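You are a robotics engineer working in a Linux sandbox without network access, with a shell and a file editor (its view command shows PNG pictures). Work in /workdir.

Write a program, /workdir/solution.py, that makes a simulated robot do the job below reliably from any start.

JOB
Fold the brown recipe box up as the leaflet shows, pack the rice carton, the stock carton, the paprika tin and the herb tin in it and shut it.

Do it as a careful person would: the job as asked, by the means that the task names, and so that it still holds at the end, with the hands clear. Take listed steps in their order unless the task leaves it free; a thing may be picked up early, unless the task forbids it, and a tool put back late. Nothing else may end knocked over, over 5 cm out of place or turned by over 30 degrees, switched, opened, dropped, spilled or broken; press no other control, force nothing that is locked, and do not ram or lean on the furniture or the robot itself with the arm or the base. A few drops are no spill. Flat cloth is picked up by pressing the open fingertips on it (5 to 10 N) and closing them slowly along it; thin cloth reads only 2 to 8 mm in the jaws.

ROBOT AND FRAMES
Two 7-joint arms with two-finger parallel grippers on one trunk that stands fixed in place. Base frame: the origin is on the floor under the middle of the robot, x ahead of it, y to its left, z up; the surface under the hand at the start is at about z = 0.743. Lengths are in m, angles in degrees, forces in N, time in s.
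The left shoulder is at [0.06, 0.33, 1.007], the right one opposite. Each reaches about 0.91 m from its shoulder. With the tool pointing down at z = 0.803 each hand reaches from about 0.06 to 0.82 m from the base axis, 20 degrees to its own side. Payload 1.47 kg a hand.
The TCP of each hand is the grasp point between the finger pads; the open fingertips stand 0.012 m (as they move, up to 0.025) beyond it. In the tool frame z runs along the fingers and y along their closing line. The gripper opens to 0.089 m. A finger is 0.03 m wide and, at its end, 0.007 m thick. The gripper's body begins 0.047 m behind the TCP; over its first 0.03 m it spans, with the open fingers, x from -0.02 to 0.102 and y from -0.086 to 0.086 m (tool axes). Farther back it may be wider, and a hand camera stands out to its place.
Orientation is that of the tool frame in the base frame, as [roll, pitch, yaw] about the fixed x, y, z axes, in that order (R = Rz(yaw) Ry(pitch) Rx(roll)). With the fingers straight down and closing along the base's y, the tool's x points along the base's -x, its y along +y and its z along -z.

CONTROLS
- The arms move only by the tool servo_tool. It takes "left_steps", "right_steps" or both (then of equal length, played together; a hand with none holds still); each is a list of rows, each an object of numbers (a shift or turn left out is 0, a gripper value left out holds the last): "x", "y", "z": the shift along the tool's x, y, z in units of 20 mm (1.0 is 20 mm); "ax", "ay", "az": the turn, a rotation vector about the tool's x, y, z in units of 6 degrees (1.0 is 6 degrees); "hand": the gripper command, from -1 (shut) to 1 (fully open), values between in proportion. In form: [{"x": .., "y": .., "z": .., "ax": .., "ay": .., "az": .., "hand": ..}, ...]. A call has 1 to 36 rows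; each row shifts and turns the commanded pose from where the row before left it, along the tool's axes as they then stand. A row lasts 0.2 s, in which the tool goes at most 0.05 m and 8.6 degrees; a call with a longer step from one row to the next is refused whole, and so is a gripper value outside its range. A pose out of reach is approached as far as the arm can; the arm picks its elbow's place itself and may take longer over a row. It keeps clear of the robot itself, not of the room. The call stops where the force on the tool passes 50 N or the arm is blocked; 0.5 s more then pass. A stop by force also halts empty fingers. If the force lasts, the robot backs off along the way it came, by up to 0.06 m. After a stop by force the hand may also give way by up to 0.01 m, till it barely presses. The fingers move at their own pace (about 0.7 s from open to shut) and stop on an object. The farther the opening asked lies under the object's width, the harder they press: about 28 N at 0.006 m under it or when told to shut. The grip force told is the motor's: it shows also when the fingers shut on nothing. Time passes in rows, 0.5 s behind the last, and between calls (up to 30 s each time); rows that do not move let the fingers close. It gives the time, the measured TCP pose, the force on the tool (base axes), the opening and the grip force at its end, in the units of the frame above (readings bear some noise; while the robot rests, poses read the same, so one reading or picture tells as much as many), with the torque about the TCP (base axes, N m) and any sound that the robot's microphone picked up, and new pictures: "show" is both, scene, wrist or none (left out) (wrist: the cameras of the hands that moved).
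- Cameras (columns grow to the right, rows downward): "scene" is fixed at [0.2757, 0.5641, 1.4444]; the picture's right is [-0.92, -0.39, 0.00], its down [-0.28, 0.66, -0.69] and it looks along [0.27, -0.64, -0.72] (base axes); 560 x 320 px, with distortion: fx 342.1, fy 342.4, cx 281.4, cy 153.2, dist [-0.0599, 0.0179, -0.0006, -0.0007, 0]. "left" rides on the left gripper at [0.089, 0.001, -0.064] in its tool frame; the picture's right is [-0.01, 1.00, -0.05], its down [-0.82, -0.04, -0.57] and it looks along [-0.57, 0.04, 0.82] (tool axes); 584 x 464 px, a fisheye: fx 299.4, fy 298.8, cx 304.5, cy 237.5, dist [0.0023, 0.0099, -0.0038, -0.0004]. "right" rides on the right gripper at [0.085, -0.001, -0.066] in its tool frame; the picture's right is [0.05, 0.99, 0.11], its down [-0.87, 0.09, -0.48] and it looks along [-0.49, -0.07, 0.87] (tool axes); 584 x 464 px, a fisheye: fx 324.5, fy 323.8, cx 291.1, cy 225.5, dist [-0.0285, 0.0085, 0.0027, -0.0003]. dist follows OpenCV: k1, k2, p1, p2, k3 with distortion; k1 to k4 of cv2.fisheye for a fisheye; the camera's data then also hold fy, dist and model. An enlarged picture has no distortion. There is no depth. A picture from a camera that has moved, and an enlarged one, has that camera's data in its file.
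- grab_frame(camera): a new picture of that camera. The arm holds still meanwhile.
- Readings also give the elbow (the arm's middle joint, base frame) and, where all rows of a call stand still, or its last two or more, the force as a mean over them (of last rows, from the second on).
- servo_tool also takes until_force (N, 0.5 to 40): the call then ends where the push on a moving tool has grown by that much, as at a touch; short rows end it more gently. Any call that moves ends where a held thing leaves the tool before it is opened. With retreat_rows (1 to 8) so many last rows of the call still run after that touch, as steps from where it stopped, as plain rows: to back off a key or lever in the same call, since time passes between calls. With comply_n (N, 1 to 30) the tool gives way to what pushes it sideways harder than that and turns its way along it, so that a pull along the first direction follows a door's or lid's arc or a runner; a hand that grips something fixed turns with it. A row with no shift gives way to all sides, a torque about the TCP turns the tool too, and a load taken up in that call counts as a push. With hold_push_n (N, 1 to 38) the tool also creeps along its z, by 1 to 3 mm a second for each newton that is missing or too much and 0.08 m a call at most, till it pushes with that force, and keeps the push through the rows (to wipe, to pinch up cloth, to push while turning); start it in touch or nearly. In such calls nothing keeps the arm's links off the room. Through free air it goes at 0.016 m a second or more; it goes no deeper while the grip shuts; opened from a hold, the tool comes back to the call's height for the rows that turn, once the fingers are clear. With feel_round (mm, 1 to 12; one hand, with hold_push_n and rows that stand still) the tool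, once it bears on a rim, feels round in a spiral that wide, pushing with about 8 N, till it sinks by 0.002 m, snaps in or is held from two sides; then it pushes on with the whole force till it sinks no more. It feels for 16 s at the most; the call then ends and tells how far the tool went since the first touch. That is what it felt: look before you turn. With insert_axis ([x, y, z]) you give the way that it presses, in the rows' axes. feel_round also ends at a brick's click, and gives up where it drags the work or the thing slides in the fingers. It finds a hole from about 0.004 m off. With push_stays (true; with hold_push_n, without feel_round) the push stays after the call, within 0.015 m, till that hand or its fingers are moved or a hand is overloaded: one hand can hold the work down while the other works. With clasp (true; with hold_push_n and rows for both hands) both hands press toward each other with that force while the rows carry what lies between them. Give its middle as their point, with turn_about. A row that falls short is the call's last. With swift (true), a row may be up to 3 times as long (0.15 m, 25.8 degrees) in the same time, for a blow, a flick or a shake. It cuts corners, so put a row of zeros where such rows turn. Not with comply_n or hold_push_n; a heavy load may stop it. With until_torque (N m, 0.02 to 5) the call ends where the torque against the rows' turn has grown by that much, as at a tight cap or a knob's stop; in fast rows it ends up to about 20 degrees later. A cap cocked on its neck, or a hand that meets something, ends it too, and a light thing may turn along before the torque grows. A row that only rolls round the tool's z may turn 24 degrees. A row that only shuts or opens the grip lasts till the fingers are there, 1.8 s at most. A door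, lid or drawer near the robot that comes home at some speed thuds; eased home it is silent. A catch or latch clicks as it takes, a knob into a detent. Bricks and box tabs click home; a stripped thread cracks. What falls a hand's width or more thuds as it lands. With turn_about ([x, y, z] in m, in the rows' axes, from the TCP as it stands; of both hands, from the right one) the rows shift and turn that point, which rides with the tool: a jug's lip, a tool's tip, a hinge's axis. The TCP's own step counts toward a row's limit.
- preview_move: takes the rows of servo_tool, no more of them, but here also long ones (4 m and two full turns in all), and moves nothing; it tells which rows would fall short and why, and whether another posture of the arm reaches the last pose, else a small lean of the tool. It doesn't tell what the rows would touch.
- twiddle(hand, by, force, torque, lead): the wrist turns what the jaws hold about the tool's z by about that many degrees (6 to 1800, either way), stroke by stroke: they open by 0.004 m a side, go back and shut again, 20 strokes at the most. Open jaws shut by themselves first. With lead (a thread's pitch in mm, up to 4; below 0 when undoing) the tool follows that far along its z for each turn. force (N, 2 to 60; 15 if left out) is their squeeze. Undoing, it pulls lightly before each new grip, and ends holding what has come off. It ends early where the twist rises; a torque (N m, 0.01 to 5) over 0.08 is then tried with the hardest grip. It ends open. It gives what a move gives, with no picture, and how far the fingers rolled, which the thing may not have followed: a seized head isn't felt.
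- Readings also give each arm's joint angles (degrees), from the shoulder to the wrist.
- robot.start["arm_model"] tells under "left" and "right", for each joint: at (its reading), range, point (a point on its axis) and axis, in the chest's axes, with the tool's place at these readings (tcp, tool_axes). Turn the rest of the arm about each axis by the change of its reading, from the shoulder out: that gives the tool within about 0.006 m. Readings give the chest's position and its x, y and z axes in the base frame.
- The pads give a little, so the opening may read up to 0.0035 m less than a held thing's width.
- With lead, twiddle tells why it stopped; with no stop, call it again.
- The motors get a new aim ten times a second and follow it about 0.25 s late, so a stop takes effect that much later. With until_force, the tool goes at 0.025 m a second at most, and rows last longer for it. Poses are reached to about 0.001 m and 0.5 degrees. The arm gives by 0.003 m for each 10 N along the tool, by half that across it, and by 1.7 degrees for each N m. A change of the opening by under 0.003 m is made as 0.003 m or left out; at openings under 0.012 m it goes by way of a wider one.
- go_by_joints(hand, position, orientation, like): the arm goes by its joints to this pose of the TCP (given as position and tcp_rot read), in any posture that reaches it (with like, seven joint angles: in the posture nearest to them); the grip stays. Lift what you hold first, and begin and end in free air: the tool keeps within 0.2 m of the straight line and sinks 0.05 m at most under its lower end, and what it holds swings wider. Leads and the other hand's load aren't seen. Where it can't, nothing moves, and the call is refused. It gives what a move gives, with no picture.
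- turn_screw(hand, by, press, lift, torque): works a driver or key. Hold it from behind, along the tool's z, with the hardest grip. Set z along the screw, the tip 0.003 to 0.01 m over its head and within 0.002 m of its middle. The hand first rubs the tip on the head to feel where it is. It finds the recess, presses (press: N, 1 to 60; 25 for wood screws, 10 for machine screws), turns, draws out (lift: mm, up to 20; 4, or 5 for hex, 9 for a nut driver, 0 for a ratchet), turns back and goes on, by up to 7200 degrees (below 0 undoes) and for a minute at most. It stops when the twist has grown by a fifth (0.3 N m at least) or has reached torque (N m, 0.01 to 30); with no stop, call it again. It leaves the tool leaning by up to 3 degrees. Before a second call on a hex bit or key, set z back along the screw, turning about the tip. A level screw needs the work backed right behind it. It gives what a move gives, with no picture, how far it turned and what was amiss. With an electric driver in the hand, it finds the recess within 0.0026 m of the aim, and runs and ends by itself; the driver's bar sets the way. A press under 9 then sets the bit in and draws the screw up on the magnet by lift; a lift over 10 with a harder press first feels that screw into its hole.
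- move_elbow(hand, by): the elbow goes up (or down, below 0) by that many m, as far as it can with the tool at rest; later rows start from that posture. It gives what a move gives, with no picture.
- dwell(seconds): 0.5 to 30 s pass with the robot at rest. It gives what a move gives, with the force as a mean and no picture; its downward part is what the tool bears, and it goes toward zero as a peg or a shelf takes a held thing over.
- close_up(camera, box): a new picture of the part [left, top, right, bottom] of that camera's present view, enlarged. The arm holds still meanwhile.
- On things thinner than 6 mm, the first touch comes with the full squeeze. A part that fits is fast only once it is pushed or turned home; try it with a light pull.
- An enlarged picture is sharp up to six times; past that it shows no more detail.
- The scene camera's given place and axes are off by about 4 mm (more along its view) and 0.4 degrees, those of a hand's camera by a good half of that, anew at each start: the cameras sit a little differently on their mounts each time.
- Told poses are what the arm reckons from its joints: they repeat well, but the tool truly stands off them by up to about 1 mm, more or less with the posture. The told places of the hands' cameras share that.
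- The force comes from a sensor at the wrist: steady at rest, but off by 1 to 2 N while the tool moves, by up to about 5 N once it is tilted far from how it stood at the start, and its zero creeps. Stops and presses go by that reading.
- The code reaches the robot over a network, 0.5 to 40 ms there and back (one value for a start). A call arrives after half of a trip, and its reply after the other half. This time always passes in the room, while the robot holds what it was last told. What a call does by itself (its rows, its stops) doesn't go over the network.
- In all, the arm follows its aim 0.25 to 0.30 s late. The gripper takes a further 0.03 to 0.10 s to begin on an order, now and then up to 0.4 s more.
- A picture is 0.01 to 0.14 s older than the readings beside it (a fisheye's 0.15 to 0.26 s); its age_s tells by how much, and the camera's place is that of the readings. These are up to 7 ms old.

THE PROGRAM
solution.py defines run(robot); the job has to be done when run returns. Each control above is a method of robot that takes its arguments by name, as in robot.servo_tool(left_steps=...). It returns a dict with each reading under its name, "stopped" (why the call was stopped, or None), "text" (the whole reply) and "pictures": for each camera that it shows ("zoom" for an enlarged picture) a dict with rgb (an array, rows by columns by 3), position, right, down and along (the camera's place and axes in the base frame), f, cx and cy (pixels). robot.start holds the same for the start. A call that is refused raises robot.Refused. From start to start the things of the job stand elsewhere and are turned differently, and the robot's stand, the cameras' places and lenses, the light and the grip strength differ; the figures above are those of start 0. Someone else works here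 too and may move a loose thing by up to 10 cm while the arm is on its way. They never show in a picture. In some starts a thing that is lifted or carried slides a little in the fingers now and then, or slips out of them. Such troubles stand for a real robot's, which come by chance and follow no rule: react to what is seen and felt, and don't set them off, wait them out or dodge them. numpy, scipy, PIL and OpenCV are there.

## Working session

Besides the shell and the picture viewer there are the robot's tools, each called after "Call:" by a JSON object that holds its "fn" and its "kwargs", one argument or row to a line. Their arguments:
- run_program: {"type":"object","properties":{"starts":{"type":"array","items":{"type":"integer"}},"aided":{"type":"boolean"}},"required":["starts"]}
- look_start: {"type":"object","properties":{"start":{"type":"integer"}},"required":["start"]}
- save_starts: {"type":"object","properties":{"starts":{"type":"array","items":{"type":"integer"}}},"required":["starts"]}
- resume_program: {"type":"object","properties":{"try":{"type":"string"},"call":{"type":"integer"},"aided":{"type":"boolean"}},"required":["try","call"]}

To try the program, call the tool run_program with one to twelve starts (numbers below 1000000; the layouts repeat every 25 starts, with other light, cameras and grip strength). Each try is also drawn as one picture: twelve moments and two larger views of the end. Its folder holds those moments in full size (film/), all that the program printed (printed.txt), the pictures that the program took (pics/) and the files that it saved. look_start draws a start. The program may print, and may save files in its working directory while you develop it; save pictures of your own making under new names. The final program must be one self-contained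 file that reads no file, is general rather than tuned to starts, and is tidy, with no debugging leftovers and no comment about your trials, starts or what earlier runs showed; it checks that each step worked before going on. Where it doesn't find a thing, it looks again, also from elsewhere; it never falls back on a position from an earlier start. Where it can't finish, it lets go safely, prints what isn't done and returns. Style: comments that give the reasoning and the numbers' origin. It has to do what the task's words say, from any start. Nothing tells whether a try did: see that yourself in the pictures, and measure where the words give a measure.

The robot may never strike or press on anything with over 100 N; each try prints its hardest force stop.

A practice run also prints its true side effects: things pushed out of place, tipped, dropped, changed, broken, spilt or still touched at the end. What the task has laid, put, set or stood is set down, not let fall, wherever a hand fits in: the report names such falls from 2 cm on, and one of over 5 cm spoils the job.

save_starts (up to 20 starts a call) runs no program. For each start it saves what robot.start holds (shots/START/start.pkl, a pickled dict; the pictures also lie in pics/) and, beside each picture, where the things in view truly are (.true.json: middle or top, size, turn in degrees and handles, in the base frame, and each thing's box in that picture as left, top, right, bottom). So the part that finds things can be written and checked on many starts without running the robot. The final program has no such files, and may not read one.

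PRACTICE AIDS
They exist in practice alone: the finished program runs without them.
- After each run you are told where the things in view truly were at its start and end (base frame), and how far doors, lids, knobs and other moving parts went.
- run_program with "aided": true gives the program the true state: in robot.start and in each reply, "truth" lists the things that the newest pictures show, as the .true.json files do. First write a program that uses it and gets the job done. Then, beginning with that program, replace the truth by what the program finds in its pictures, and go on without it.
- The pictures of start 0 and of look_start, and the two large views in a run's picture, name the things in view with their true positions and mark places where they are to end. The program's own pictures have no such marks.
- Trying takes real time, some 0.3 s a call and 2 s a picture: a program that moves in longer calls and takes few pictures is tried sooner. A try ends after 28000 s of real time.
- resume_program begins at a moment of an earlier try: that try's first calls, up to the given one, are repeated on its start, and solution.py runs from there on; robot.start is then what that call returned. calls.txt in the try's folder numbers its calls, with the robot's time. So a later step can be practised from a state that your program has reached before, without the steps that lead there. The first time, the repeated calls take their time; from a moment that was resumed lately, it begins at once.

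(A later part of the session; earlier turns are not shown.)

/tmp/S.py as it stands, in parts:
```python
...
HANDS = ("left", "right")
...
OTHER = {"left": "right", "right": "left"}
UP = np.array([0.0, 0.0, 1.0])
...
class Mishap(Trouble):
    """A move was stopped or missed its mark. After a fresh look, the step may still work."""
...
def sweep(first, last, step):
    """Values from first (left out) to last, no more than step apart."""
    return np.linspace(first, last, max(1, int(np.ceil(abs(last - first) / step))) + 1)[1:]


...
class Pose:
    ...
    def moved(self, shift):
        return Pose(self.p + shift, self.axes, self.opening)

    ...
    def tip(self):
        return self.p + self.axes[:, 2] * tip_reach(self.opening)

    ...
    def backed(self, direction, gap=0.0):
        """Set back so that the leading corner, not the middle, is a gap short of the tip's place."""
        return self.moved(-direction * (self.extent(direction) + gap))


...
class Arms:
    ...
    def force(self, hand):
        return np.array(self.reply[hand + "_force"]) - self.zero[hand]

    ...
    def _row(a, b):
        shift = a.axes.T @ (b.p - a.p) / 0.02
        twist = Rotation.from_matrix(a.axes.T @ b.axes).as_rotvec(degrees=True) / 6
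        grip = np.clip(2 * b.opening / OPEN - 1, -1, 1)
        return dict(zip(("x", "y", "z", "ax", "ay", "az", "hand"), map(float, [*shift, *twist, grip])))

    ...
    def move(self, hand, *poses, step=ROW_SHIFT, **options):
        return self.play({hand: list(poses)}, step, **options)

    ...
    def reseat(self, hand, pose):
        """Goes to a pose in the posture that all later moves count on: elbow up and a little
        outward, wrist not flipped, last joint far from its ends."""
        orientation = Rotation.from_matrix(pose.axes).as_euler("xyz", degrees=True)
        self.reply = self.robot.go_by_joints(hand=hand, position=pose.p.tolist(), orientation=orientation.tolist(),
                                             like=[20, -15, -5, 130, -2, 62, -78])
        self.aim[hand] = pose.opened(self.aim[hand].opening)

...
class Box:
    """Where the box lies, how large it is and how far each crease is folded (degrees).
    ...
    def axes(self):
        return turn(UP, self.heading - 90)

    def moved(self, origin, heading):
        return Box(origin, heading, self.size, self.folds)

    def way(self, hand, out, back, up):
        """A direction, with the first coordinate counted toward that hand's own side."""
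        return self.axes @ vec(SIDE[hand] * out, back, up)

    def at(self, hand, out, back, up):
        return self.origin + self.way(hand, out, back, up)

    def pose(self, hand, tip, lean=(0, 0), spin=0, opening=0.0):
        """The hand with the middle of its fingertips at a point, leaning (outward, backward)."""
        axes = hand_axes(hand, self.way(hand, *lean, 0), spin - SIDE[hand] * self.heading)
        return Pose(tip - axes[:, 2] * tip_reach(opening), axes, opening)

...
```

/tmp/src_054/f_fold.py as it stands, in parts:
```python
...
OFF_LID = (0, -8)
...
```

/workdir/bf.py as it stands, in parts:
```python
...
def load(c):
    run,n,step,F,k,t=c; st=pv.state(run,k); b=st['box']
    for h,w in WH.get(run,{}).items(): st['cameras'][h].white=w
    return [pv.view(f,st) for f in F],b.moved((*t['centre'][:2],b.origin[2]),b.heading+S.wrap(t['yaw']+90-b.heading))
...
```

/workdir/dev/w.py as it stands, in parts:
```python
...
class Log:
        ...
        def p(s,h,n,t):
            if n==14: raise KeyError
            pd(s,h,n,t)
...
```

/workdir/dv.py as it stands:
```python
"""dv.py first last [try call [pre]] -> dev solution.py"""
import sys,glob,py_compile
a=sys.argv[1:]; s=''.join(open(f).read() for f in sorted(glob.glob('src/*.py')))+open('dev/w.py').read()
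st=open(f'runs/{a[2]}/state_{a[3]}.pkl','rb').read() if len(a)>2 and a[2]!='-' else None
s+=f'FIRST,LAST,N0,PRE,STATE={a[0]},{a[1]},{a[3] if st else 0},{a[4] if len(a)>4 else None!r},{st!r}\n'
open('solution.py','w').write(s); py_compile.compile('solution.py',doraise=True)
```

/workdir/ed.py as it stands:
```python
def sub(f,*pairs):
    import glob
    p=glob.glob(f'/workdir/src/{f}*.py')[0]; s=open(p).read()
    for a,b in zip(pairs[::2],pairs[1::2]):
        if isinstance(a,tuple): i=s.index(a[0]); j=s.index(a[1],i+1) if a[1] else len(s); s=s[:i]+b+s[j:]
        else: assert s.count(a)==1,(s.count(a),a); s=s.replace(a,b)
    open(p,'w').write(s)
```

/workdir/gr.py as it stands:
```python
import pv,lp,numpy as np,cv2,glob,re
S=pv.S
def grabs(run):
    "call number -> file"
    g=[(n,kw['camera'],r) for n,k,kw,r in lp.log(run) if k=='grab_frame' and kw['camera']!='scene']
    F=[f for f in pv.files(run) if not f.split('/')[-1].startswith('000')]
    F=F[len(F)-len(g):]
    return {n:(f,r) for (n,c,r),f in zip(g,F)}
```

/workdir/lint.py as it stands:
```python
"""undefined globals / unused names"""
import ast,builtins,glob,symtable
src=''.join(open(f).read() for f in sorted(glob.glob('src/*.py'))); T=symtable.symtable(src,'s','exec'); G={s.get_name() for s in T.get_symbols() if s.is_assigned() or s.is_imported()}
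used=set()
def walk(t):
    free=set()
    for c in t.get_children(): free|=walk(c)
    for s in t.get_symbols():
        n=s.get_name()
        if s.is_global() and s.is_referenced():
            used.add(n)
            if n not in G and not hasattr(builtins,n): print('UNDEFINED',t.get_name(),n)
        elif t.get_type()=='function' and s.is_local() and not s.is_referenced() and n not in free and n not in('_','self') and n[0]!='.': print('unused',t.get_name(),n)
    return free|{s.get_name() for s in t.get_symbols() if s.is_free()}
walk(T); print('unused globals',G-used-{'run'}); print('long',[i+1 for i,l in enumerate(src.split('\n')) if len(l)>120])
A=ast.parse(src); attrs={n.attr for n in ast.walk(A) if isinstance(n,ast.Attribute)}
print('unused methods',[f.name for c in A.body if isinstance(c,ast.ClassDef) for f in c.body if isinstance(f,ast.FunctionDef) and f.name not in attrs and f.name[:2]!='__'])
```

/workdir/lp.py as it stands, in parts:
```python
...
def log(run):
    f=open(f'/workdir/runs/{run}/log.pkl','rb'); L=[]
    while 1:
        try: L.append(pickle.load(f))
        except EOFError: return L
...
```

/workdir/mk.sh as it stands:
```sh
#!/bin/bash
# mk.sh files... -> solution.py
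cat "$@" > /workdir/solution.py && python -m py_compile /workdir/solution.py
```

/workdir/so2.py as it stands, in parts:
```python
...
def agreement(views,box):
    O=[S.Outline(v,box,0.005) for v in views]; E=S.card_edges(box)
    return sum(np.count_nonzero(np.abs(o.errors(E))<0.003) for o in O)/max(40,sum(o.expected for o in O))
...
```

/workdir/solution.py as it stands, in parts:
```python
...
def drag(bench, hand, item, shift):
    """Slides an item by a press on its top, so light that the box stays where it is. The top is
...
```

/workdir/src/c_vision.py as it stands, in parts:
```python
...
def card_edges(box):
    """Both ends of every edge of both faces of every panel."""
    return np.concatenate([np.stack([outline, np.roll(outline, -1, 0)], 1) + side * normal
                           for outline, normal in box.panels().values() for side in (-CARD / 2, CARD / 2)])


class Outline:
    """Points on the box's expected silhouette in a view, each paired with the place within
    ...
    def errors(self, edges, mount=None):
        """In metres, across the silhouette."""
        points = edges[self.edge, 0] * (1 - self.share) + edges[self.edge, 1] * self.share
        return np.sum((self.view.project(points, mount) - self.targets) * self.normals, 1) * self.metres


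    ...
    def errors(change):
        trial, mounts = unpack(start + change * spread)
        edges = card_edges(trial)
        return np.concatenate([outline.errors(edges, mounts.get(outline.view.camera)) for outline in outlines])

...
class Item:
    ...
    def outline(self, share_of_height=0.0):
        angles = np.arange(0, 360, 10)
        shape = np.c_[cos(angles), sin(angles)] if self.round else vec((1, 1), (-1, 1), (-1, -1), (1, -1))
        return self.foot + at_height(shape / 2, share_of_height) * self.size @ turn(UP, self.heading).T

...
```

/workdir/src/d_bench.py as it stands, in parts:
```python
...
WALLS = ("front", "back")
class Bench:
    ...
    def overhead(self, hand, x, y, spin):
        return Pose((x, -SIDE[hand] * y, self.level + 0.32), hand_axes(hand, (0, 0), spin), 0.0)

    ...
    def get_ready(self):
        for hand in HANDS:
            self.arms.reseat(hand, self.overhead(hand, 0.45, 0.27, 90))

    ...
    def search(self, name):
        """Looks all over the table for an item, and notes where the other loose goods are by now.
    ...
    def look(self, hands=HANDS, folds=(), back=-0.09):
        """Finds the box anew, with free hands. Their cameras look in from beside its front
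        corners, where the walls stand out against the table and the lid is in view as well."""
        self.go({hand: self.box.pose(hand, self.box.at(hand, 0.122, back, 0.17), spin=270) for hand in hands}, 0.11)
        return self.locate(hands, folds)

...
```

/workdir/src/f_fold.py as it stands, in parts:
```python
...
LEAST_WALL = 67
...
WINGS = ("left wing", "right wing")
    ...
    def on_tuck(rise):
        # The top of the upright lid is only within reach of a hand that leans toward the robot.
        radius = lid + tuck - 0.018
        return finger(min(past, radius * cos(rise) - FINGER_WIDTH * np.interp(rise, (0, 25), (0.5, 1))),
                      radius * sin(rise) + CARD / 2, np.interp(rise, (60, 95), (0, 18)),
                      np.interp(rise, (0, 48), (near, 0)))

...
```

```bash
cd /workdir && cat ed.py && python - <<'EOF'
from ed import sub
sub('c_', '''def search_box(views, box, headings):''', '''def agreement(views, box):
    """The share of the box's silhouette that the pictures show within 3 mm, without any fitting."""
    outlines, edges = [Outline(view, box, 0.005) for view in views], card_edges(box)
    close = sum(np.count_nonzero(np.abs(outline.errors(edges)) < 0.003) for outline in outlines)
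    return close / max(40, sum(outline.expected for outline in outlines))


def search_box(views, box, headings):''')
sub('d_', '''        self.box = box
        return box
''', '''        self.box = box
        return box

    def check_folded(self, *flaps):
        """The latest pictures must not agree better with any of these flaps flat. Each of them
        makes up a twentieth of the silhouette or more."""
        box = self.box
        folded = agreement(self.latest, box)
        for flap in flaps:
            flat = Box(box.origin, box.heading, box.size, {**box.folds, flap: 0.0})
            if agreement(self.latest, flat) > folded + 0.02:
                self.box = flat
                raise Mishap(f"the {flap} has not stayed folded")
''',
'''    def get_ready(self):
        for hand in HANDS:
            self.arms.reseat(hand, self.overhead(hand, 0.45, 0.27, 90))

    def survey(self):
        self.get_ready()
''','''    def survey(self):
        """Measures the flat box, the goods and the table."""
        for hand in HANDS:
            self.arms.reseat(hand, self.overhead(hand, 0.45, 0.27, 90))
''')
sub('f_', '''    bench.box.folds["front"] = leaning
    bench.look(folds=WALLS)
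''','''    bench.box.folds["front"] = leaning
    bench.look(folds=WALLS)
    bench.check_folded(hand + " front ear", hand + " back ear")
''',
'''    arms, box, other = bench.arms, bench.look(folds=WALLS + WINGS), OTHER[hand]
''','''    arms, box, other = bench.arms, bench.box, OTHER[hand]
''',
'''    box.folds[hand + " wing"] = 93
''','''    box.folds[hand + " wing"] = 93
    bench.look(folds=WALLS + WINGS)
    bench.check_folded(hand + " wing")
''',
'''WINGS = ("left wing", "right wing")


''','',
'''    hand = "left" if bench.look(folds=WALLS + WINGS).origin[1] > 0 else "right"
''','''    hand = "left" if bench.box.origin[1] > 0 else "right"
''',
'''for wall in ("front", "back")) < LEAST_WALL - 4''','''for wall in WALLS) < LEAST_WALL - 4''')
sub('d_','''WALLS = ("front", "back")
''','''WALLS, WINGS = ("front", "back"), ("left wing", "right wing")
''')
sub('e_','''                drag(bench, hand, item, (0.014 - gap) * inward)
''','''                drag(bench, hand, item, (0.014 - gap) * inward)
    bench.look(folds=WALLS + WINGS)
''')
EOF
python lint.py; grep -n "fold_side\|FAULT roll" runs/084_start16/dev.txt | head; grep -h "fit " runs/081_start311/dev.txt | tail -7 | cut -c1-200; ls runs/084_start16/state_2*
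```

```text
def sub(f,*pairs):
    import glob
    p=glob.glob(f'/workdir/src/{f}*.py')[0]; s=open(p).read()
    for a,b in zip(pairs[::2],pairs[1::2]):
        if isinstance(a,tuple): i=s.index(a[0]); j=s.index(a[1],i+1) if a[1] else len(s); s=s[:i]+b+s[j:]
        else: assert s.count(a)==1,(s.count(a),a); s=s.replace(a,b)
    open(p,'w').write(s)
unused errors mounts
unused errors edges
unused __init__ z
unused depth points
unused errors points
unused go height
unused scan place
unused look back
unused clear_the_way length
unused clear_the_way width
unused clear_the_way height
unused slide pair
unused slide shares
unused look_down x
unused look_down y
unused raise_front_wall extra
unused roll_side_in lift
unused lid_cover box
unused lid_cover hand
unused lid_cover back
unused globals set()
long [974, 1628, 1869, 1898]
unused methods []
84:[247 488s] > fold_side right
88:[261 524s] ! FAULT roll_side_in stop 3
93:[279 558s] > fold_side right
[504 982s]   fit 2 0.03 at [636.3  77.3] -20.5 err (array([130.3,  91.3]), -8.5, 0) lfe=90(+0) llw=91 lt=93(-3) lid=30(+61) rfe=90(+0) ri=87(+3) rlw=93 ro=90(+0) rt=93(-3) tuck=28(+60)
[530 1037s]   fit 2 0.50 at [518.7 -35. ] -16.6 err (array([-0.3, -0. ]), -0.6, 0) lfe=90(+0) llw=91 lt=93(-3) lid=32(+59) rfe=90(+0) ri=87(+3) rlw=93 ro=90(+0) rt=92(-2) tuck=37(+51)
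[530 1037s]   fit 2 0.17 at [514.2 -31.8] -13.9 err (array([-4.8,  3.2]), 2.1, 0) lfe=90(+0) llw=91 lt=93(-3) lid=32(+59) rfe=90(+0) ri=87(+3) rlw=93 ro=90(+0) rt=92(-2) tuck=37(+51)
[530 1037s]   fit 2 0.07 at [699.7  87.2] -12.0 err (array([180.7, 122.2]), 4.0, 0) lfe=90(+0) llw=91 lt=93(-3) lid=32(+59) rfe=90(+0) ri=87(+3) rlw=93 ro=90(+0) rt=92(-2) tuck=37(+51)
[558 1095s]   fit 2 0.49 at [528.7 -56.6] -21.0 err (array([-0.3,  0.4]), -1.0, 0) lfe=90(+0) llw=91 lt=93(-3) lid=33(+58) rfe=90(+0) ri=87(+3) rlw=92 ro=90(+0) rt=92(-2) tuck=37(+51)
[558 1095s]   fit 2 0.16 at [524.8 -52.9] -18.6 err (array([-4.2,  4.1]), 1.4, 0) lfe=90(+0) llw=91 lt=93(-3) lid=33(+58) rfe=90(+0) ri=87(+3) rlw=92 ro=90(+0) rt=92(-2) tuck=37(+51)
[558 1095s]   fit 2 0.05 at [720.6  42. ] -19.1 err (array([191.6,  99. ]), 0.9, 0) lfe=90(+0) llw=91 lt=93(-3) lid=33(+58) rfe=90(+0) ri=87(+3) rlw=92 ro=90(+0) rt=92(-2) tuck=37(+51)
runs/084_start16/state_20.pkl
runs/084_start16/state_201.pkl
runs/084_start16/state_212.pkl
runs/084_start16/state_224.pkl
runs/084_start16/state_236.pkl
runs/084_start16/state_247.pkl
runs/084_start16/state_254.pkl
runs/084_start16/state_26.pkl
runs/084_start16/state_261.pkl
runs/084_start16/state_27.pkl
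runs/084_start16/state_279.pkl
```

```bash
cd /workdir && tail -n 3 runs/081_*/printed.txt | cut -c1-200; grep -n "DROP\|> drag\|> clear_the\|> fold_wing" runs/081_start311/dev.txt | cut -c1-80; grep "  item" runs/081_start311/dev.txt | tail -5 | cut -c1-220; cat src/*.py | awk 'length>120{print NR": "$0}'; cat gp.py
```

```text
==> runs/081_start310/printed.txt <==
The box is folded, packed and shut.

==> runs/081_start311/printed.txt <==
Stopped: the tuck flap does not go in. Not done: shutting the lid.

==> runs/081_start312/printed.txt <==
FAILED ('rice carton',) the rice carton could not be packed
The box is folded, packed and shut.

==> runs/081_start313/printed.txt <==
The box is folded, packed and shut.

==> runs/081_start314/printed.txt <==
The box is folded, packed and shut.

==> runs/081_start315/printed.txt <==
Stopped: the tuck flap does not go in. Not done: shutting the lid.
76:[257 533s] > DROP stock carton -16
80:[260 537s] > drag right
95:[304 613s] > DROP paprika tin -17
99:[307 616s] > drag right
109:[327 655s] > DROP herb tin -11
114:[331 659s] > drag left
119:[340 672s] > drag left
124:[350 687s] > drag left
137:[372 731s] > DROP rice carton 16
167:[429 830s] > fold_wing right
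170:[452 874s] > fold_wing left
[427 829s]   item rice carton tilt 180 z 14 (array([510.4,  41.1]), array([100.9,  49.9,  33.1])) err (array([-1.6, -0.9]), -2, array([-0.1, -1.1,  3.1]))
[429 830s]   item stock carton tilt 180 z 12 (array([506.1, -66.9]), array([75.7, 43.2, 27.2])) err (array([ 1.1, -0.9]), 0, array([-0.3,  0.2,  1.2]))
[429 830s]   item paprika tin tilt 0 z 13 (array([551.6, -14.3]), array([45.8, 45.8, 28.5])) err (array([-0.4, -0.3]), 0, array([-0.2, -0.2,  0.5]))
[429 830s]   item herb tin tilt 88 z 21 (array([473.3,  58.2]), array([47. , 47. , 28.6])) err (array([  3.3, -26.8]), 0, array([1. , 1. , 0.6]))
[429 830s]   item rice carton tilt 180 z 14 (array([511.1,  42.2]), array([100.9,  49.9,  33.1])) err (array([-0.9,  0.2]), -2, array([-0.1, -1.1,  3.1]))
974:     return np.hypot(np.maximum(np.abs(across) - box.length / 2 - 0.7 * box.height, 0), back - box.width / 2).min() - 0.03
1628:         return box.pose(hand, box.at(hand, box.length / 2 - 0.0035, -0.001, CARD + height), OFF_LID, 0, opening).backed(-UP)
1869:     arms.move(hand, on_tuck(first).moved(box.way(hand, 0.15, 0, 0)), *[on_tuck(rise) for rise in sweep(first + 5, 48, 5)])
1898:         corner = np.array([[box.at(hand, box.length / 2 - 0.016 - inward, back + 0.008 - box.width / 2, box.height + CARD)
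"""gp.py run from to: true gaps of the goods to the front and side walls"""
import gr,pv,sys,numpy as np
S=pv.S; run=sys.argv[1]; G=gr.grabs(run); st=pv.state(run); b=st['box']
for n in sorted(G):
    T={t['name']:t for t in G[n][1].get('truth') or []}
    if int(sys.argv[2])<=n<=int(sys.argv[3]) and 'brown recipe box' in T:
        t=T['brown recipe box']; B=b.moved(t['centre'],t['yaw']+90); o=[]
        for k in S.PRINTS:
            if k in T:
                P=(S.Item(k,T[k]['centre'],T[k]['yaw']+90,np.array(T[k]['size'])[[1,0,2]]).outline()-B.origin)@B.axes
                o.append('%s f%.0f s%.0f'%(k[:4],(P[:,1].min()+b.width/2-.0015)*1e3,(b.length/2-.0085-abs(P[:,0]).max())*1e3))
        print(n,t['centre'][:2],t['yaw'],*o,{k[-9:]:v['now'] for k,v in T.items() if k.endswith(('lid','flap','wing'))})
```

```bash
cd /workdir && python - <<'EOF'
from ed import sub
sub('a_','''import contextlib
''','''"""Folds the brown recipe box, packs two cartons and two tins in it and shuts it.

The box is a roll-end mailer with a tuck top. The leaflet's order is: front and back walls up,
their four ears in, the side walls up and rolled over the ears until their tabs catch in the
floor, the lid's two wings and its tuck flap in, lid down. The goods go in before the lid's flaps.

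Creased card springs about half way back, so one hand bends each flap well beyond its place
while the other holds the box. All places come from the hands' cameras: a model of the box,
folded as far as the work has got, is fitted to its silhouette, and the goods are found by the
colour of their print. Heights and holds are checked by touch.

Lengths are in m, angles in degrees and forces in N.
"""

import contextlib
''',
'''    """From the pad's face to the finger's back, at a height above its tip (measured on the gripper)."""
''','''    """From the pad's face to the finger's back, at a height above its tip. The pad and the rib
    behind it make 13 mm; from 40 mm up, the finger's links flare out."""
''',
'''# The gripper, from the robot's description.
''','''# The gripper: its opening, and a finger's width and thickness at its end.
''',
'''    def _row(a, b):
''','''    def _row(a, b):
        """Rows count in units of 20 mm and 6 degrees, along the tool's axes."""
''')
sub('b_','''CARD = 0.003
''','''# Single-wall corrugated card.
CARD = 0.003
''')
sub('d_','''    def overhead(self, hand, x, y, spin):
''','''    def overhead(self, hand, x, y, spin):
        """A viewpoint, y toward the hand's own side, above the 0.26 m that the upright lid stands."""
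''')
sub('e_','''    return np.hypot(np.maximum(np.abs(across) - box.length / 2 - 0.7 * box.height, 0), back - box.width / 2).min() - 0.03
''','''    beside = np.maximum(np.abs(across) - box.length / 2 - 0.7 * box.height, 0)
    return np.hypot(beside, back - box.width / 2).min() - 0.03
''',
'''def nearer_hand(bench, item):
''','''def nearer_hand(bench, item):
    """Once the lid stands up, neither hand can reach across it, so the box's middle divides their sides."""
''',
'''def holding(arms, hand):
''','''def holding(arms, hand):
    """The grip force also shows in empty jaws, so they have to stand wider than was asked, too."""
''',
'''def set_aside(bench, name, taboo):
''','''def set_aside(bench, name, taboo):
    """Takes an item off the taboo cells of the map."""
''',
'''def pack_item(bench, name):
''','''def pack_item(bench, name):
    """Each round goes by where the item was last seen: in the box, fit to be taken, too near the
    box for a finger, or else out of an upright hand's reach."""
''')
sub('f_','''        return box.pose(hand, box.at(hand, box.length / 2 - 0.0035, -0.001, CARD + height), OFF_LID, 0, opening).backed(-UP)
''','''        tip = box.at(hand, box.length / 2 - 0.0035, -0.001, CARD + height)
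        return box.pose(hand, tip, OFF_LID, 0, opening).backed(-UP)
''',
'''    arms.move(hand, on_tuck(first).moved(box.way(hand, 0.15, 0, 0)), *[on_tuck(rise) for rise in sweep(first + 5, 48, 5)])
''','''    arms.move(hand, on_tuck(first).moved(box.way(hand, 0.15, 0, 0)), *map(on_tuck, sweep(first + 5, 48, 5)))
    # The lid's crease alone pushes back with under 2 N.
''',
'''        corner = np.array([[box.at(hand, box.length / 2 - 0.016 - inward, back + 0.008 - box.width / 2, box.height + CARD)
                            for inward in np.linspace(0, 0.02, 11)] for back in np.linspace(0, 0.02, 11)])
''','''        corner = np.array([[box.at(hand, box.length / 2 - inward, back - box.width / 2, box.height + CARD)
                            for inward in np.linspace(0.016, 0.036, 11)] for back in np.linspace(0.008, 0.028, 11)])
''',
'''def lay_out(bench):
''','''def lay_out(bench):
    """Brings the blank square to the table's front edge, with its front wall overhanging."""
''',
'''def raise_walls(bench):
''','''def raise_walls(bench):
    """Each wall is bent again, the front one a little farther each time, until it is seen to stand."""
''',
'''def match_walls(bench):
''','''def match_walls(bench):
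    """One pinch on the ears will raise both walls by the same angle, so they have to lean alike."""
''',
'''def hold_side_wall(bench, hand):
''','''def hold_side_wall(bench, hand):
    """Pinches a finished side wall low down, which also keeps its tabs in their slots."""
''',
'''def shut_lid(bench):
''','''def shut_lid(bench):
    """The lid counts as shut when it felt level under the hand and still looks so with the hands away."""
''')
EOF
python lint.py | tail -3; python - <<'EOF'
import glob,re,sys,numpy as np
sys.path.insert(0,'/workdir')
from lp import log
o=[]
for d in sorted(glob.glob('runs/078_*')+glob.glob('runs/081_*')+glob.glob('runs/067_*')):
    T=open(d+'/dev.txt').read(); m=re.search(r'\[(\d+) \d+s\] > tuck_in (\w+)',T)
    if not m: continue
    L={n:(k,kw,r) for n,k,kw,r in log(d[5:])}; n,h=int(m[1]),m[2]
    mv=lambda kw:sum(abs(v) for r in kw.get(h+'_steps',[]) for k,v in r.items() if k in 'xyz')
    J=[i for i in range(n+1,n+25) if i in L and mv(L[i][1])>3]
    j=next(b for a,b in zip(J,J[1:]) if b-a>3); z=max(i for i in J if i<j)
    o.append(round(float(np.linalg.norm(np.array(L[j][2][h+'_force'])-L[z][2][h+'_force'])),1))
print(sorted(o))
EOF
python dv.py 5 5 084_start16 247 "fault('roll_side_in',3)"
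```

```text
unused globals set()
long []
unused methods []
[0.6, 1.0, 1.1, 1.1, 1.2, 1.2, 1.3, 1.4, 1.4, 1.4, 1.5, 1.5, 1.6, 1.6, 1.6, 1.7, 1.7, 1.7, 1.8, 1.8, 1.9, 2.0, 2.0, 2.4]
```

```bash
cd /workdir && python - <<'EOF'
from ed import sub
sub('f_','''    # The lid's crease alone pushes back with under 2 N.
    if np.linalg.norm(arms.force(hand)) > 3.2:''','''    # The lid's crease pushes back with about 2 N; on a blocked lid the tuck's takes over 5.
    if np.linalg.norm(arms.force(hand)) > 4:''')
import glob,re,sys,pickle,numpy as np
sys.path.insert(0,'/workdir')
from lp import log
o=[];p=[]
for d in sorted(glob.glob('runs/078_*')+glob.glob('runs/081_*')+glob.glob('runs/084_*')):
    T=open(d+'/dev.txt').read(); L={n:(k,kw,r) for n,k,kw,r in log(d[5:])}
    for m in re.finditer(r'\[(\d+) \d+s\] > roll_side_in (\w+)',T):
        n,h=int(m[1]),m[2]; z=pickle.load(open(f'{d}/state_{n}.pkl','rb'))[1]['zero'][h]
        o.append(round(float(np.linalg.norm(np.array(L[n][2][h+'_force'])-z)),1))
    p.append((T.count('> stand_side_up'),T.count('> roll_side_in'),T.count('> clamp_ears'),T.count('> raise_back_wall'),T.count('> raise_front_wall')))
print(sorted(o)); print(p)
EOF
python dv.py 5 5 084_start16 247 "fault('roll_side_in',3)"
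```

```text
[0.5, 1.5, 1.6, 1.8, 1.8, 2.0, 2.1, 2.1, 2.1, 2.1, 2.2, 2.2, 2.2, 2.3, 2.3, 2.3, 2.3, 2.3, 2.3, 2.4, 2.5, 2.5, 2.6, 2.6, 2.6, 2.6, 2.7, 2.7, 2.7, 2.7, 2.8, 2.8, 2.9, 3.1]
[(2, 2, 1, 1, 1), (2, 2, 1, 1, 1), (2, 2, 1, 1, 1), (2, 2, 1, 1, 1), (2, 2, 1, 1, 1), (2, 2, 1, 1, 1), (2, 2, 1, 1, 1), (2, 2, 1, 1, 1), (2, 2, 1, 1, 1), (0, 0, 0, 1, 0), (2, 2, 0, 1, 1), (2, 2, 0, 1, 1), (2, 2, 0, 1, 1), (2, 2, 0, 1, 1), (2, 2, 0, 1, 1), (2, 2, 0, 1, 1), (1, 1, 0, 2, 1), (2, 3, 0, 1, 1), (0, 0, 0, 1, 1)]
```

Call:
{"fn": "resume_program", "kwargs": {
  "try": "084_start16",
  "call": 247,
  "aided": true
}}

```text
start 16: the program ran to its end; ended at 640 s after 77 calls; force stops 0; side effects: none; picture: runs/086_start16/film.png
truly, at the start (base frame, m): brown recipe box middle [0.437, 0.144, 0.735], turned -84.0 degrees; rice carton middle [0.381, 0.431, 0.748], turned -116.0 degrees; brown recipe box inside top [0.441, 0.145, 0.736], turned -84.0 degrees; stock carton middle [0.629, 0.39, 0.745], turned 0.0 degrees; paprika tin middle [0.628, -0.096, 0.747], turned -134.0 degrees; herb tin middle [0.479, -0.181, 0.747], turned -118.0 degrees; brown recipe box left wall top middle [0.418, 0.311, 0.735], turned to 0.0 degrees (shut 90.0, open 0.0); brown recipe box left inner wall middle [0.415, 0.344, 0.735], turned to 0.0 degrees (shut 90.0, open 0.0); brown recipe box left outer wall middle [0.422, 0.278, 0.735], turned to 0.0 degrees (shut 90.0, open 0.0); brown recipe box right inner wall middle [0.458, -0.055, 0.735], turned to 0.0 degrees (shut 90.0, open 0.0); brown recipe box left back ear middle [0.523, 0.289, 0.735], turned to 0.0 degrees (shut 90.0, open 0.0); brown recipe box right wall top middle [0.455, -0.023, 0.735], turned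 to 0.0 degrees (shut 90.0, open 0.0); brown recipe box left front ear middle [0.321, 0.266, 0.735], turned to -0.0 degrees (shut 90.0, open 0.0); brown recipe box right outer wall middle [0.451, 0.01, 0.735], turned to 0.0 degrees (shut 90.0, open 0.0); brown recipe box right back ear middle [0.553, 0.022, 0.735], turned to 0.0 degrees (shut 90.0, open 0.0); brown recipe box right front ear middle [0.35, 0.0, 0.735], turned to -0.0 degrees (shut 90.0, open 0.0)
truly, at the end (base frame, m): brown recipe box middle [0.479, 0.042, 0.735], turned -85.0 degrees; rice carton middle [0.381, 0.431, 0.748], turned -116.0 degrees; brown recipe box inside top [0.484, 0.043, 0.736], turned -85.0 degrees; stock carton middle [0.629, 0.39, 0.745], turned 0.0 degrees; paprika tin middle [0.648, -0.126, 0.747], turned -130.0 degrees; herb tin middle [0.661, -0.191, 0.747], turned -114.0 degrees; brown recipe box right wall top middle [0.489, -0.059, 0.794], turned to 93.4 degrees (shut 90.0, open 0.0); brown recipe box left front ear middle [0.429, 0.14, 0.763], turned to 89.7 degrees (shut 90.0, open 0.0); brown recipe box left lid wing middle [0.548, 0.165, 0.868], turned to -1.5 degrees (shut 90.0, open 0.0); brown recipe box right lid wing middle [0.569, -0.065, 0.868], turned to -0.0 degrees (shut 90.0, open 0.0); brown recipe box right outer wall middle [0.489, -0.062, 0.765], turned to 89.6 degrees (shut 90.0, open 0.0); brown recipe box right inner wall middle [0.489, -0.055, 0.765], turned to 85.9 degrees (shut 90.0, open 0.0); brown recipe box front wall middle [0.406, 0.035, 0.764], turned to 90.2 degrees (shut 90.0, open 0.0); brown recipe box left back ear middle [0.511, 0.149, 0.765], turned to 87.7 degrees (shut 90.0, open 0.0); brown recipe box right back ear middle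 [0.53, -0.055, 0.765], turned to 89.6 degrees (shut 90.0, open 0.0); brown recipe box left outer wall middle [0.466, 0.177, 0.735], turned to 0.0 degrees (shut 90.0, open 0.0)
truly, parts that move: brown recipe box left wall top turns from 90 (shut) to 0 (open) degrees: 0 at the start, 0 to 0.1 on the way, 0.1 at the end; brown recipe box left inner wall turns from 90 (shut) to 0 (open) degrees: 0 at the start, 0 to 0 on the way, -0 at the end; brown recipe box left outer wall turns from 90 (shut) to 0 (open) degrees: 0 at the start, -0.1 to 0.6 on the way, 0 at the end; brown recipe box right inner wall turns from 90 (shut) to 0 (open) degrees: 0 at the start, 0 to 109 on the way, 85.9 at the end; brown recipe box left back ear turns from 90 (shut) to 0 (open) degrees: 0 at the start, 0 to 147.9 on the way, 87.7 at the end; brown recipe box right wall top turns from 90 (shut) to 0 (open) degrees: 0 at the start, 0 to 99.3 on the way, 93.4 at the end; brown recipe box left front ear turns from 90 (shut) to 0 (open) degrees: -0 at the start, -0 to 164.5 on the way, 89.7 at the end; brown recipe box right outer wall turns from 90 (shut) to 0 (open) degrees: 0 at the start, 0 to 90.5 on the way, 89.6 at the end
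The box is folded, packed and shut.
```

```bash
cd /workdir && cp -r src bak/src_087 && ./mk.sh src/*.py && wc solution.py && head -16 solution.py && tail -12 solution.py && grep -n "pickle\|open(\|truth\|say(" solution.py
```

```text
  1996  13164 101833 solution.py
"""Folds the brown recipe box, packs two cartons and two tins in it and shuts it.

The box is a roll-end mailer with a tuck top. The leaflet's order is: front and back walls up,
their four ears in, the side walls up and rolled over the ears until their tabs catch in the
floor, the lid's two wings and its tuck flap in, lid down. The goods go in before the lid's flaps.

Creased card springs about half way back, so one hand bends each flap well beyond its place
while the other holds the box. All places come from the hands' cameras: a model of the box,
folded as far as the work has got, is fitted to its silhouette, and the goods are found by the
colour of their print. Heights and holds are checked by touch.

Lengths are in m, angles in degrees and forces in N.
"""

import contextlib
import re


def run(robot):
    bench = Bench(robot)
    for number, (_, *step) in enumerate(STEPS):
        try:
            carry_out(bench, *step)
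        except (Trouble, robot.Refused) as trouble:
            bench.stand_clear()
            print(f"Stopped: {trouble}. Not done: {', '.join(name for name, *_ in STEPS[number:])}.")
            return
    print("The box is folded, packed and shut.")
```

Call:
{"fn": "run_program", "kwargs": {
  "starts": [316,317]
}}

```text
start 316: the program ran to its end; ended at 815 s after 417 calls; force stops 0; side effects: none; picture: runs/087_start316/film.png
truly, at the start (base frame, m): brown recipe box middle [0.437, 0.144, 0.735], turned -84.0 degrees; rice carton middle [0.381, 0.431, 0.748], turned -116.0 degrees; brown recipe box inside top [0.441, 0.145, 0.736], turned -84.0 degrees; stock carton middle [0.629, 0.39, 0.745], turned 0.0 degrees; paprika tin middle [0.628, -0.096, 0.747], turned -134.0 degrees; herb tin middle [0.479, -0.181, 0.747], turned -118.0 degrees; brown recipe box right wall top middle [0.455, -0.023, 0.735], turned to 0.0 degrees (shut 90.0, open 0.0); brown recipe box right inner wall middle [0.458, -0.055, 0.735], turned to 0.0 degrees (shut 90.0, open 0.0); brown recipe box right outer wall middle [0.451, 0.01, 0.735], turned to 0.0 degrees (shut 90.0, open 0.0); brown recipe box left inner wall middle [0.415, 0.344, 0.735], turned to 0.0 degrees (shut 90.0, open 0.0); brown recipe box left wall top middle [0.418, 0.311, 0.735], turned to 0.0 degrees (shut 90.0, open 0.0); brown recipe box left outer wall middle [0.422, 0.278, 0.735], turned to 0.0 degrees (shut 90.0, open 0.0); brown recipe box right back ear middle [0.553, 0.022, 0.735], turned to 0.0 degrees (shut 90.0, open 0.0); brown recipe box right front ear middle [0.35, 0.0, 0.735], turned to -0.0 degrees (shut 90.0, open 0.0); brown recipe box left front ear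 middle [0.321, 0.266, 0.735], turned to -0.0 degrees (shut 90.0, open 0.0); brown recipe box left back ear middle [0.523, 0.289, 0.735], turned to 0.0 degrees (shut 90.0, open 0.0)
truly, at the end (base frame, m): brown recipe box right wall top middle [0.499, -0.057, 0.794], turned to 92.9 degrees (shut 90.0, open 0.0); brown recipe box left wall top middle [0.479, 0.146, 0.794], turned to 93.8 degrees (shut 90.0, open 0.0); brown recipe box right lid wing middle [0.498, -0.048, 0.77], turned to 91.9 degrees (shut 90.0, open 0.0); brown recipe box left lid wing middle [0.48, 0.136, 0.77], turned to 94.5 degrees (shut 90.0, open 0.0); brown recipe box right outer wall middle [0.499, -0.06, 0.765], turned to 89.6 degrees (shut 90.0, open 0.0); brown recipe box left outer wall middle [0.478, 0.149, 0.765], turned to 89.6 degrees (shut 90.0, open 0.0); brown recipe box right inner wall middle [0.498, -0.053, 0.765], turned to 86.5 degrees (shut 90.0, open 0.0); brown recipe box left inner wall middle [0.479, 0.142, 0.764], turned to 85.5 degrees (shut 90.0, open 0.0); brown recipe box front wall middle [0.415, 0.037, 0.764], turned to 89.3 degrees (shut 90.0, open 0.0); brown recipe box lid middle [0.49, 0.045, 0.792], turned to 91.5 degrees (shut 90.0, open 0.0); brown recipe box tuck flap middle [0.419, 0.038, 0.763], turned to 88.0 degrees (shut 90.0, open 0.0); brown recipe box back wall middle [0.561, 0.052, 0.765], turned to 90.4 degrees (shut 90.0, open 0.0)
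truly, parts that move: brown recipe box right wall top turns from 90 (shut) to 0 (open) degrees: 0 at the start, 0 to 98.4 on the way, 92.9 at the end; brown recipe box right inner wall turns from 90 (shut) to 0 (open) degrees: 0 at the start, 0 to 105.8 on the way, 86.5 at the end; brown recipe box right outer wall turns from 90 (shut) to 0 (open) degrees: 0 at the start, 0 to 90.4 on the way, 89.6 at the end; brown recipe box left inner wall turns from 90 (shut) to 0 (open) degrees: 0 at the start, 0 to 108.5 on the way, 85.5 at the end; brown recipe box left wall top turns from 90 (shut) to 0 (open) degrees: 0 at the start, 0 to 98.2 on the way, 93.8 at the end; brown recipe box left outer wall turns from 90 (shut) to 0 (open) degrees: 0 at the start, -0.1 to 90.4 on the way, 89.6 at the end; brown recipe box right back ear turns from 90 (shut) to 0 (open) degrees: 0 at the start, -0.2 to 146.6 on the way, 89.6 at the end; brown recipe box right front ear turns from 90 (shut) to 0 (open) degrees: -0 at the start, -0 to 164.1 on the way, 89.6 at the end
The box is folded, packed and shut.

start 317: the program ran to its end; ended at 829 s after 427 calls; force stops 0; side effects: none; picture: runs/087_start317/film.png
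truly, at the start (base frame, m): brown recipe box middle [0.533, -0.005, 0.747], turned -92.0 degrees; rice carton middle [0.68, 0.239, 0.76], turned 43.0 degrees; brown recipe box inside top [0.537, -0.005, 0.748], turned -92.0 degrees; stock carton middle [0.523, 0.287, 0.758], turned 111.0 degrees; paprika tin middle [0.487, -0.311, 0.76], turned -54.0 degrees; herb tin middle [0.61, -0.268, 0.76], turned -85.0 degrees; brown recipe box left front ear middle [0.441, 0.135, 0.747], turned to -0.0 degrees (shut 90.0, open 0.0); brown recipe box left outer wall middle [0.538, 0.138, 0.747], turned to 0.0 degrees (shut 90.0, open 0.0); brown recipe box left wall top middle [0.539, 0.173, 0.747], turned to 0.0 degrees (shut 90.0, open 0.0); brown recipe box left inner wall middle [0.54, 0.208, 0.747], turned to 0.0 degrees (shut 90.0, open 0.0); brown recipe box front wall middle [0.435, -0.002, 0.747], turned to 0.0 degrees (shut 90.0, open 0.0); brown recipe box right front ear middle [0.432, -0.139, 0.747], turned to -0.0 degrees (shut 90.0, open 0.0); brown recipe box left back ear middle [0.634, 0.129, 0.747], turned to 0.0 degrees (shut 90.0, open 0.0); brown recipe box right wall top middle [0.528, -0.184, 0.747], turned to 0.0 degrees (shut 90.0, open 0.0); brown recipe box right outer wall middle [0.529, -0.148, 0.747], turned to 0.0 degrees (shut 90.0, open 0.0); brown recipe box right inner wall middle [0.527, -0.218, 0.747], turned to 0.0 degrees (shut 90.0, open 0.0)
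truly, at the end (base frame, m): brown recipe box left wall top middle [0.496, 0.122, 0.811], turned to 93.2 degrees (shut 90.0, open 0.0); brown recipe box right wall top middle [0.485, -0.093, 0.811], turned to 92.2 degrees (shut 90.0, open 0.0); brown recipe box left lid wing middle [0.496, 0.113, 0.785], turned to 91.2 degrees (shut 90.0, open 0.0); brown recipe box right lid wing middle [0.486, -0.085, 0.785], turned to 90.0 degrees (shut 90.0, open 0.0); brown recipe box left outer wall middle [0.497, 0.125, 0.779], turned to 89.6 degrees (shut 90.0, open 0.0); brown recipe box left inner wall middle [0.496, 0.118, 0.779], turned to 86.2 degrees (shut 90.0, open 0.0); brown recipe box right outer wall middle [0.485, -0.097, 0.779], turned to 89.6 degrees (shut 90.0, open 0.0); brown recipe box right inner wall middle [0.485, -0.089, 0.779], turned to 87.2 degrees (shut 90.0, open 0.0); brown recipe box lid middle [0.492, 0.014, 0.809], turned to 91.5 degrees (shut 90.0, open 0.0); brown recipe box front wall middle [0.424, 0.018, 0.779], turned to 89.4 degrees (shut 90.0, open 0.0); brown recipe box tuck flap middle [0.428, 0.018, 0.778], turned to 88.1 degrees (shut 90.0, open 0.0); brown recipe box back wall middle [0.556, 0.011, 0.779], turned to 90.6 degrees (shut 90.0, open 0.0)
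truly, parts that move: brown recipe box left front ear turns from 90 (shut) to 0 (open) degrees: -0 at the start, -0 to 164.3 on the way, 89.6 at the end; brown recipe box left outer wall turns from 90 (shut) to 0 (open) degrees: 0 at the start, 0 to 90.4 on the way, 89.6 at the end; brown recipe box left wall top turns from 90 (shut) to 0 (open) degrees: 0 at the start, 0 to 98.6 on the way, 93.2 at the end; brown recipe box left inner wall turns from 90 (shut) to 0 (open) degrees: 0 at the start, 0 to 109.2 on the way, 86.2 at the end; brown recipe box front wall turns from 90 (shut) to 0 (open) degrees: 0 at the start, -4.4 to 125.7 on the way, 89.4 at the end; brown recipe box right front ear turns from 90 (shut) to 0 (open) degrees: -0 at the start, -0 to 166.2 on the way, 89.6 at the end; brown recipe box left back ear turns from 90 (shut) to 0 (open) degrees: 0 at the start, 0 to 148.7 on the way, 89.6 at the end; brown recipe box right wall top turns from 90 (shut) to 0 (open) degrees: 0 at the start, 0 to 98.5 on the way, 92.2 at the end
The box is folded, packed and shut.
```

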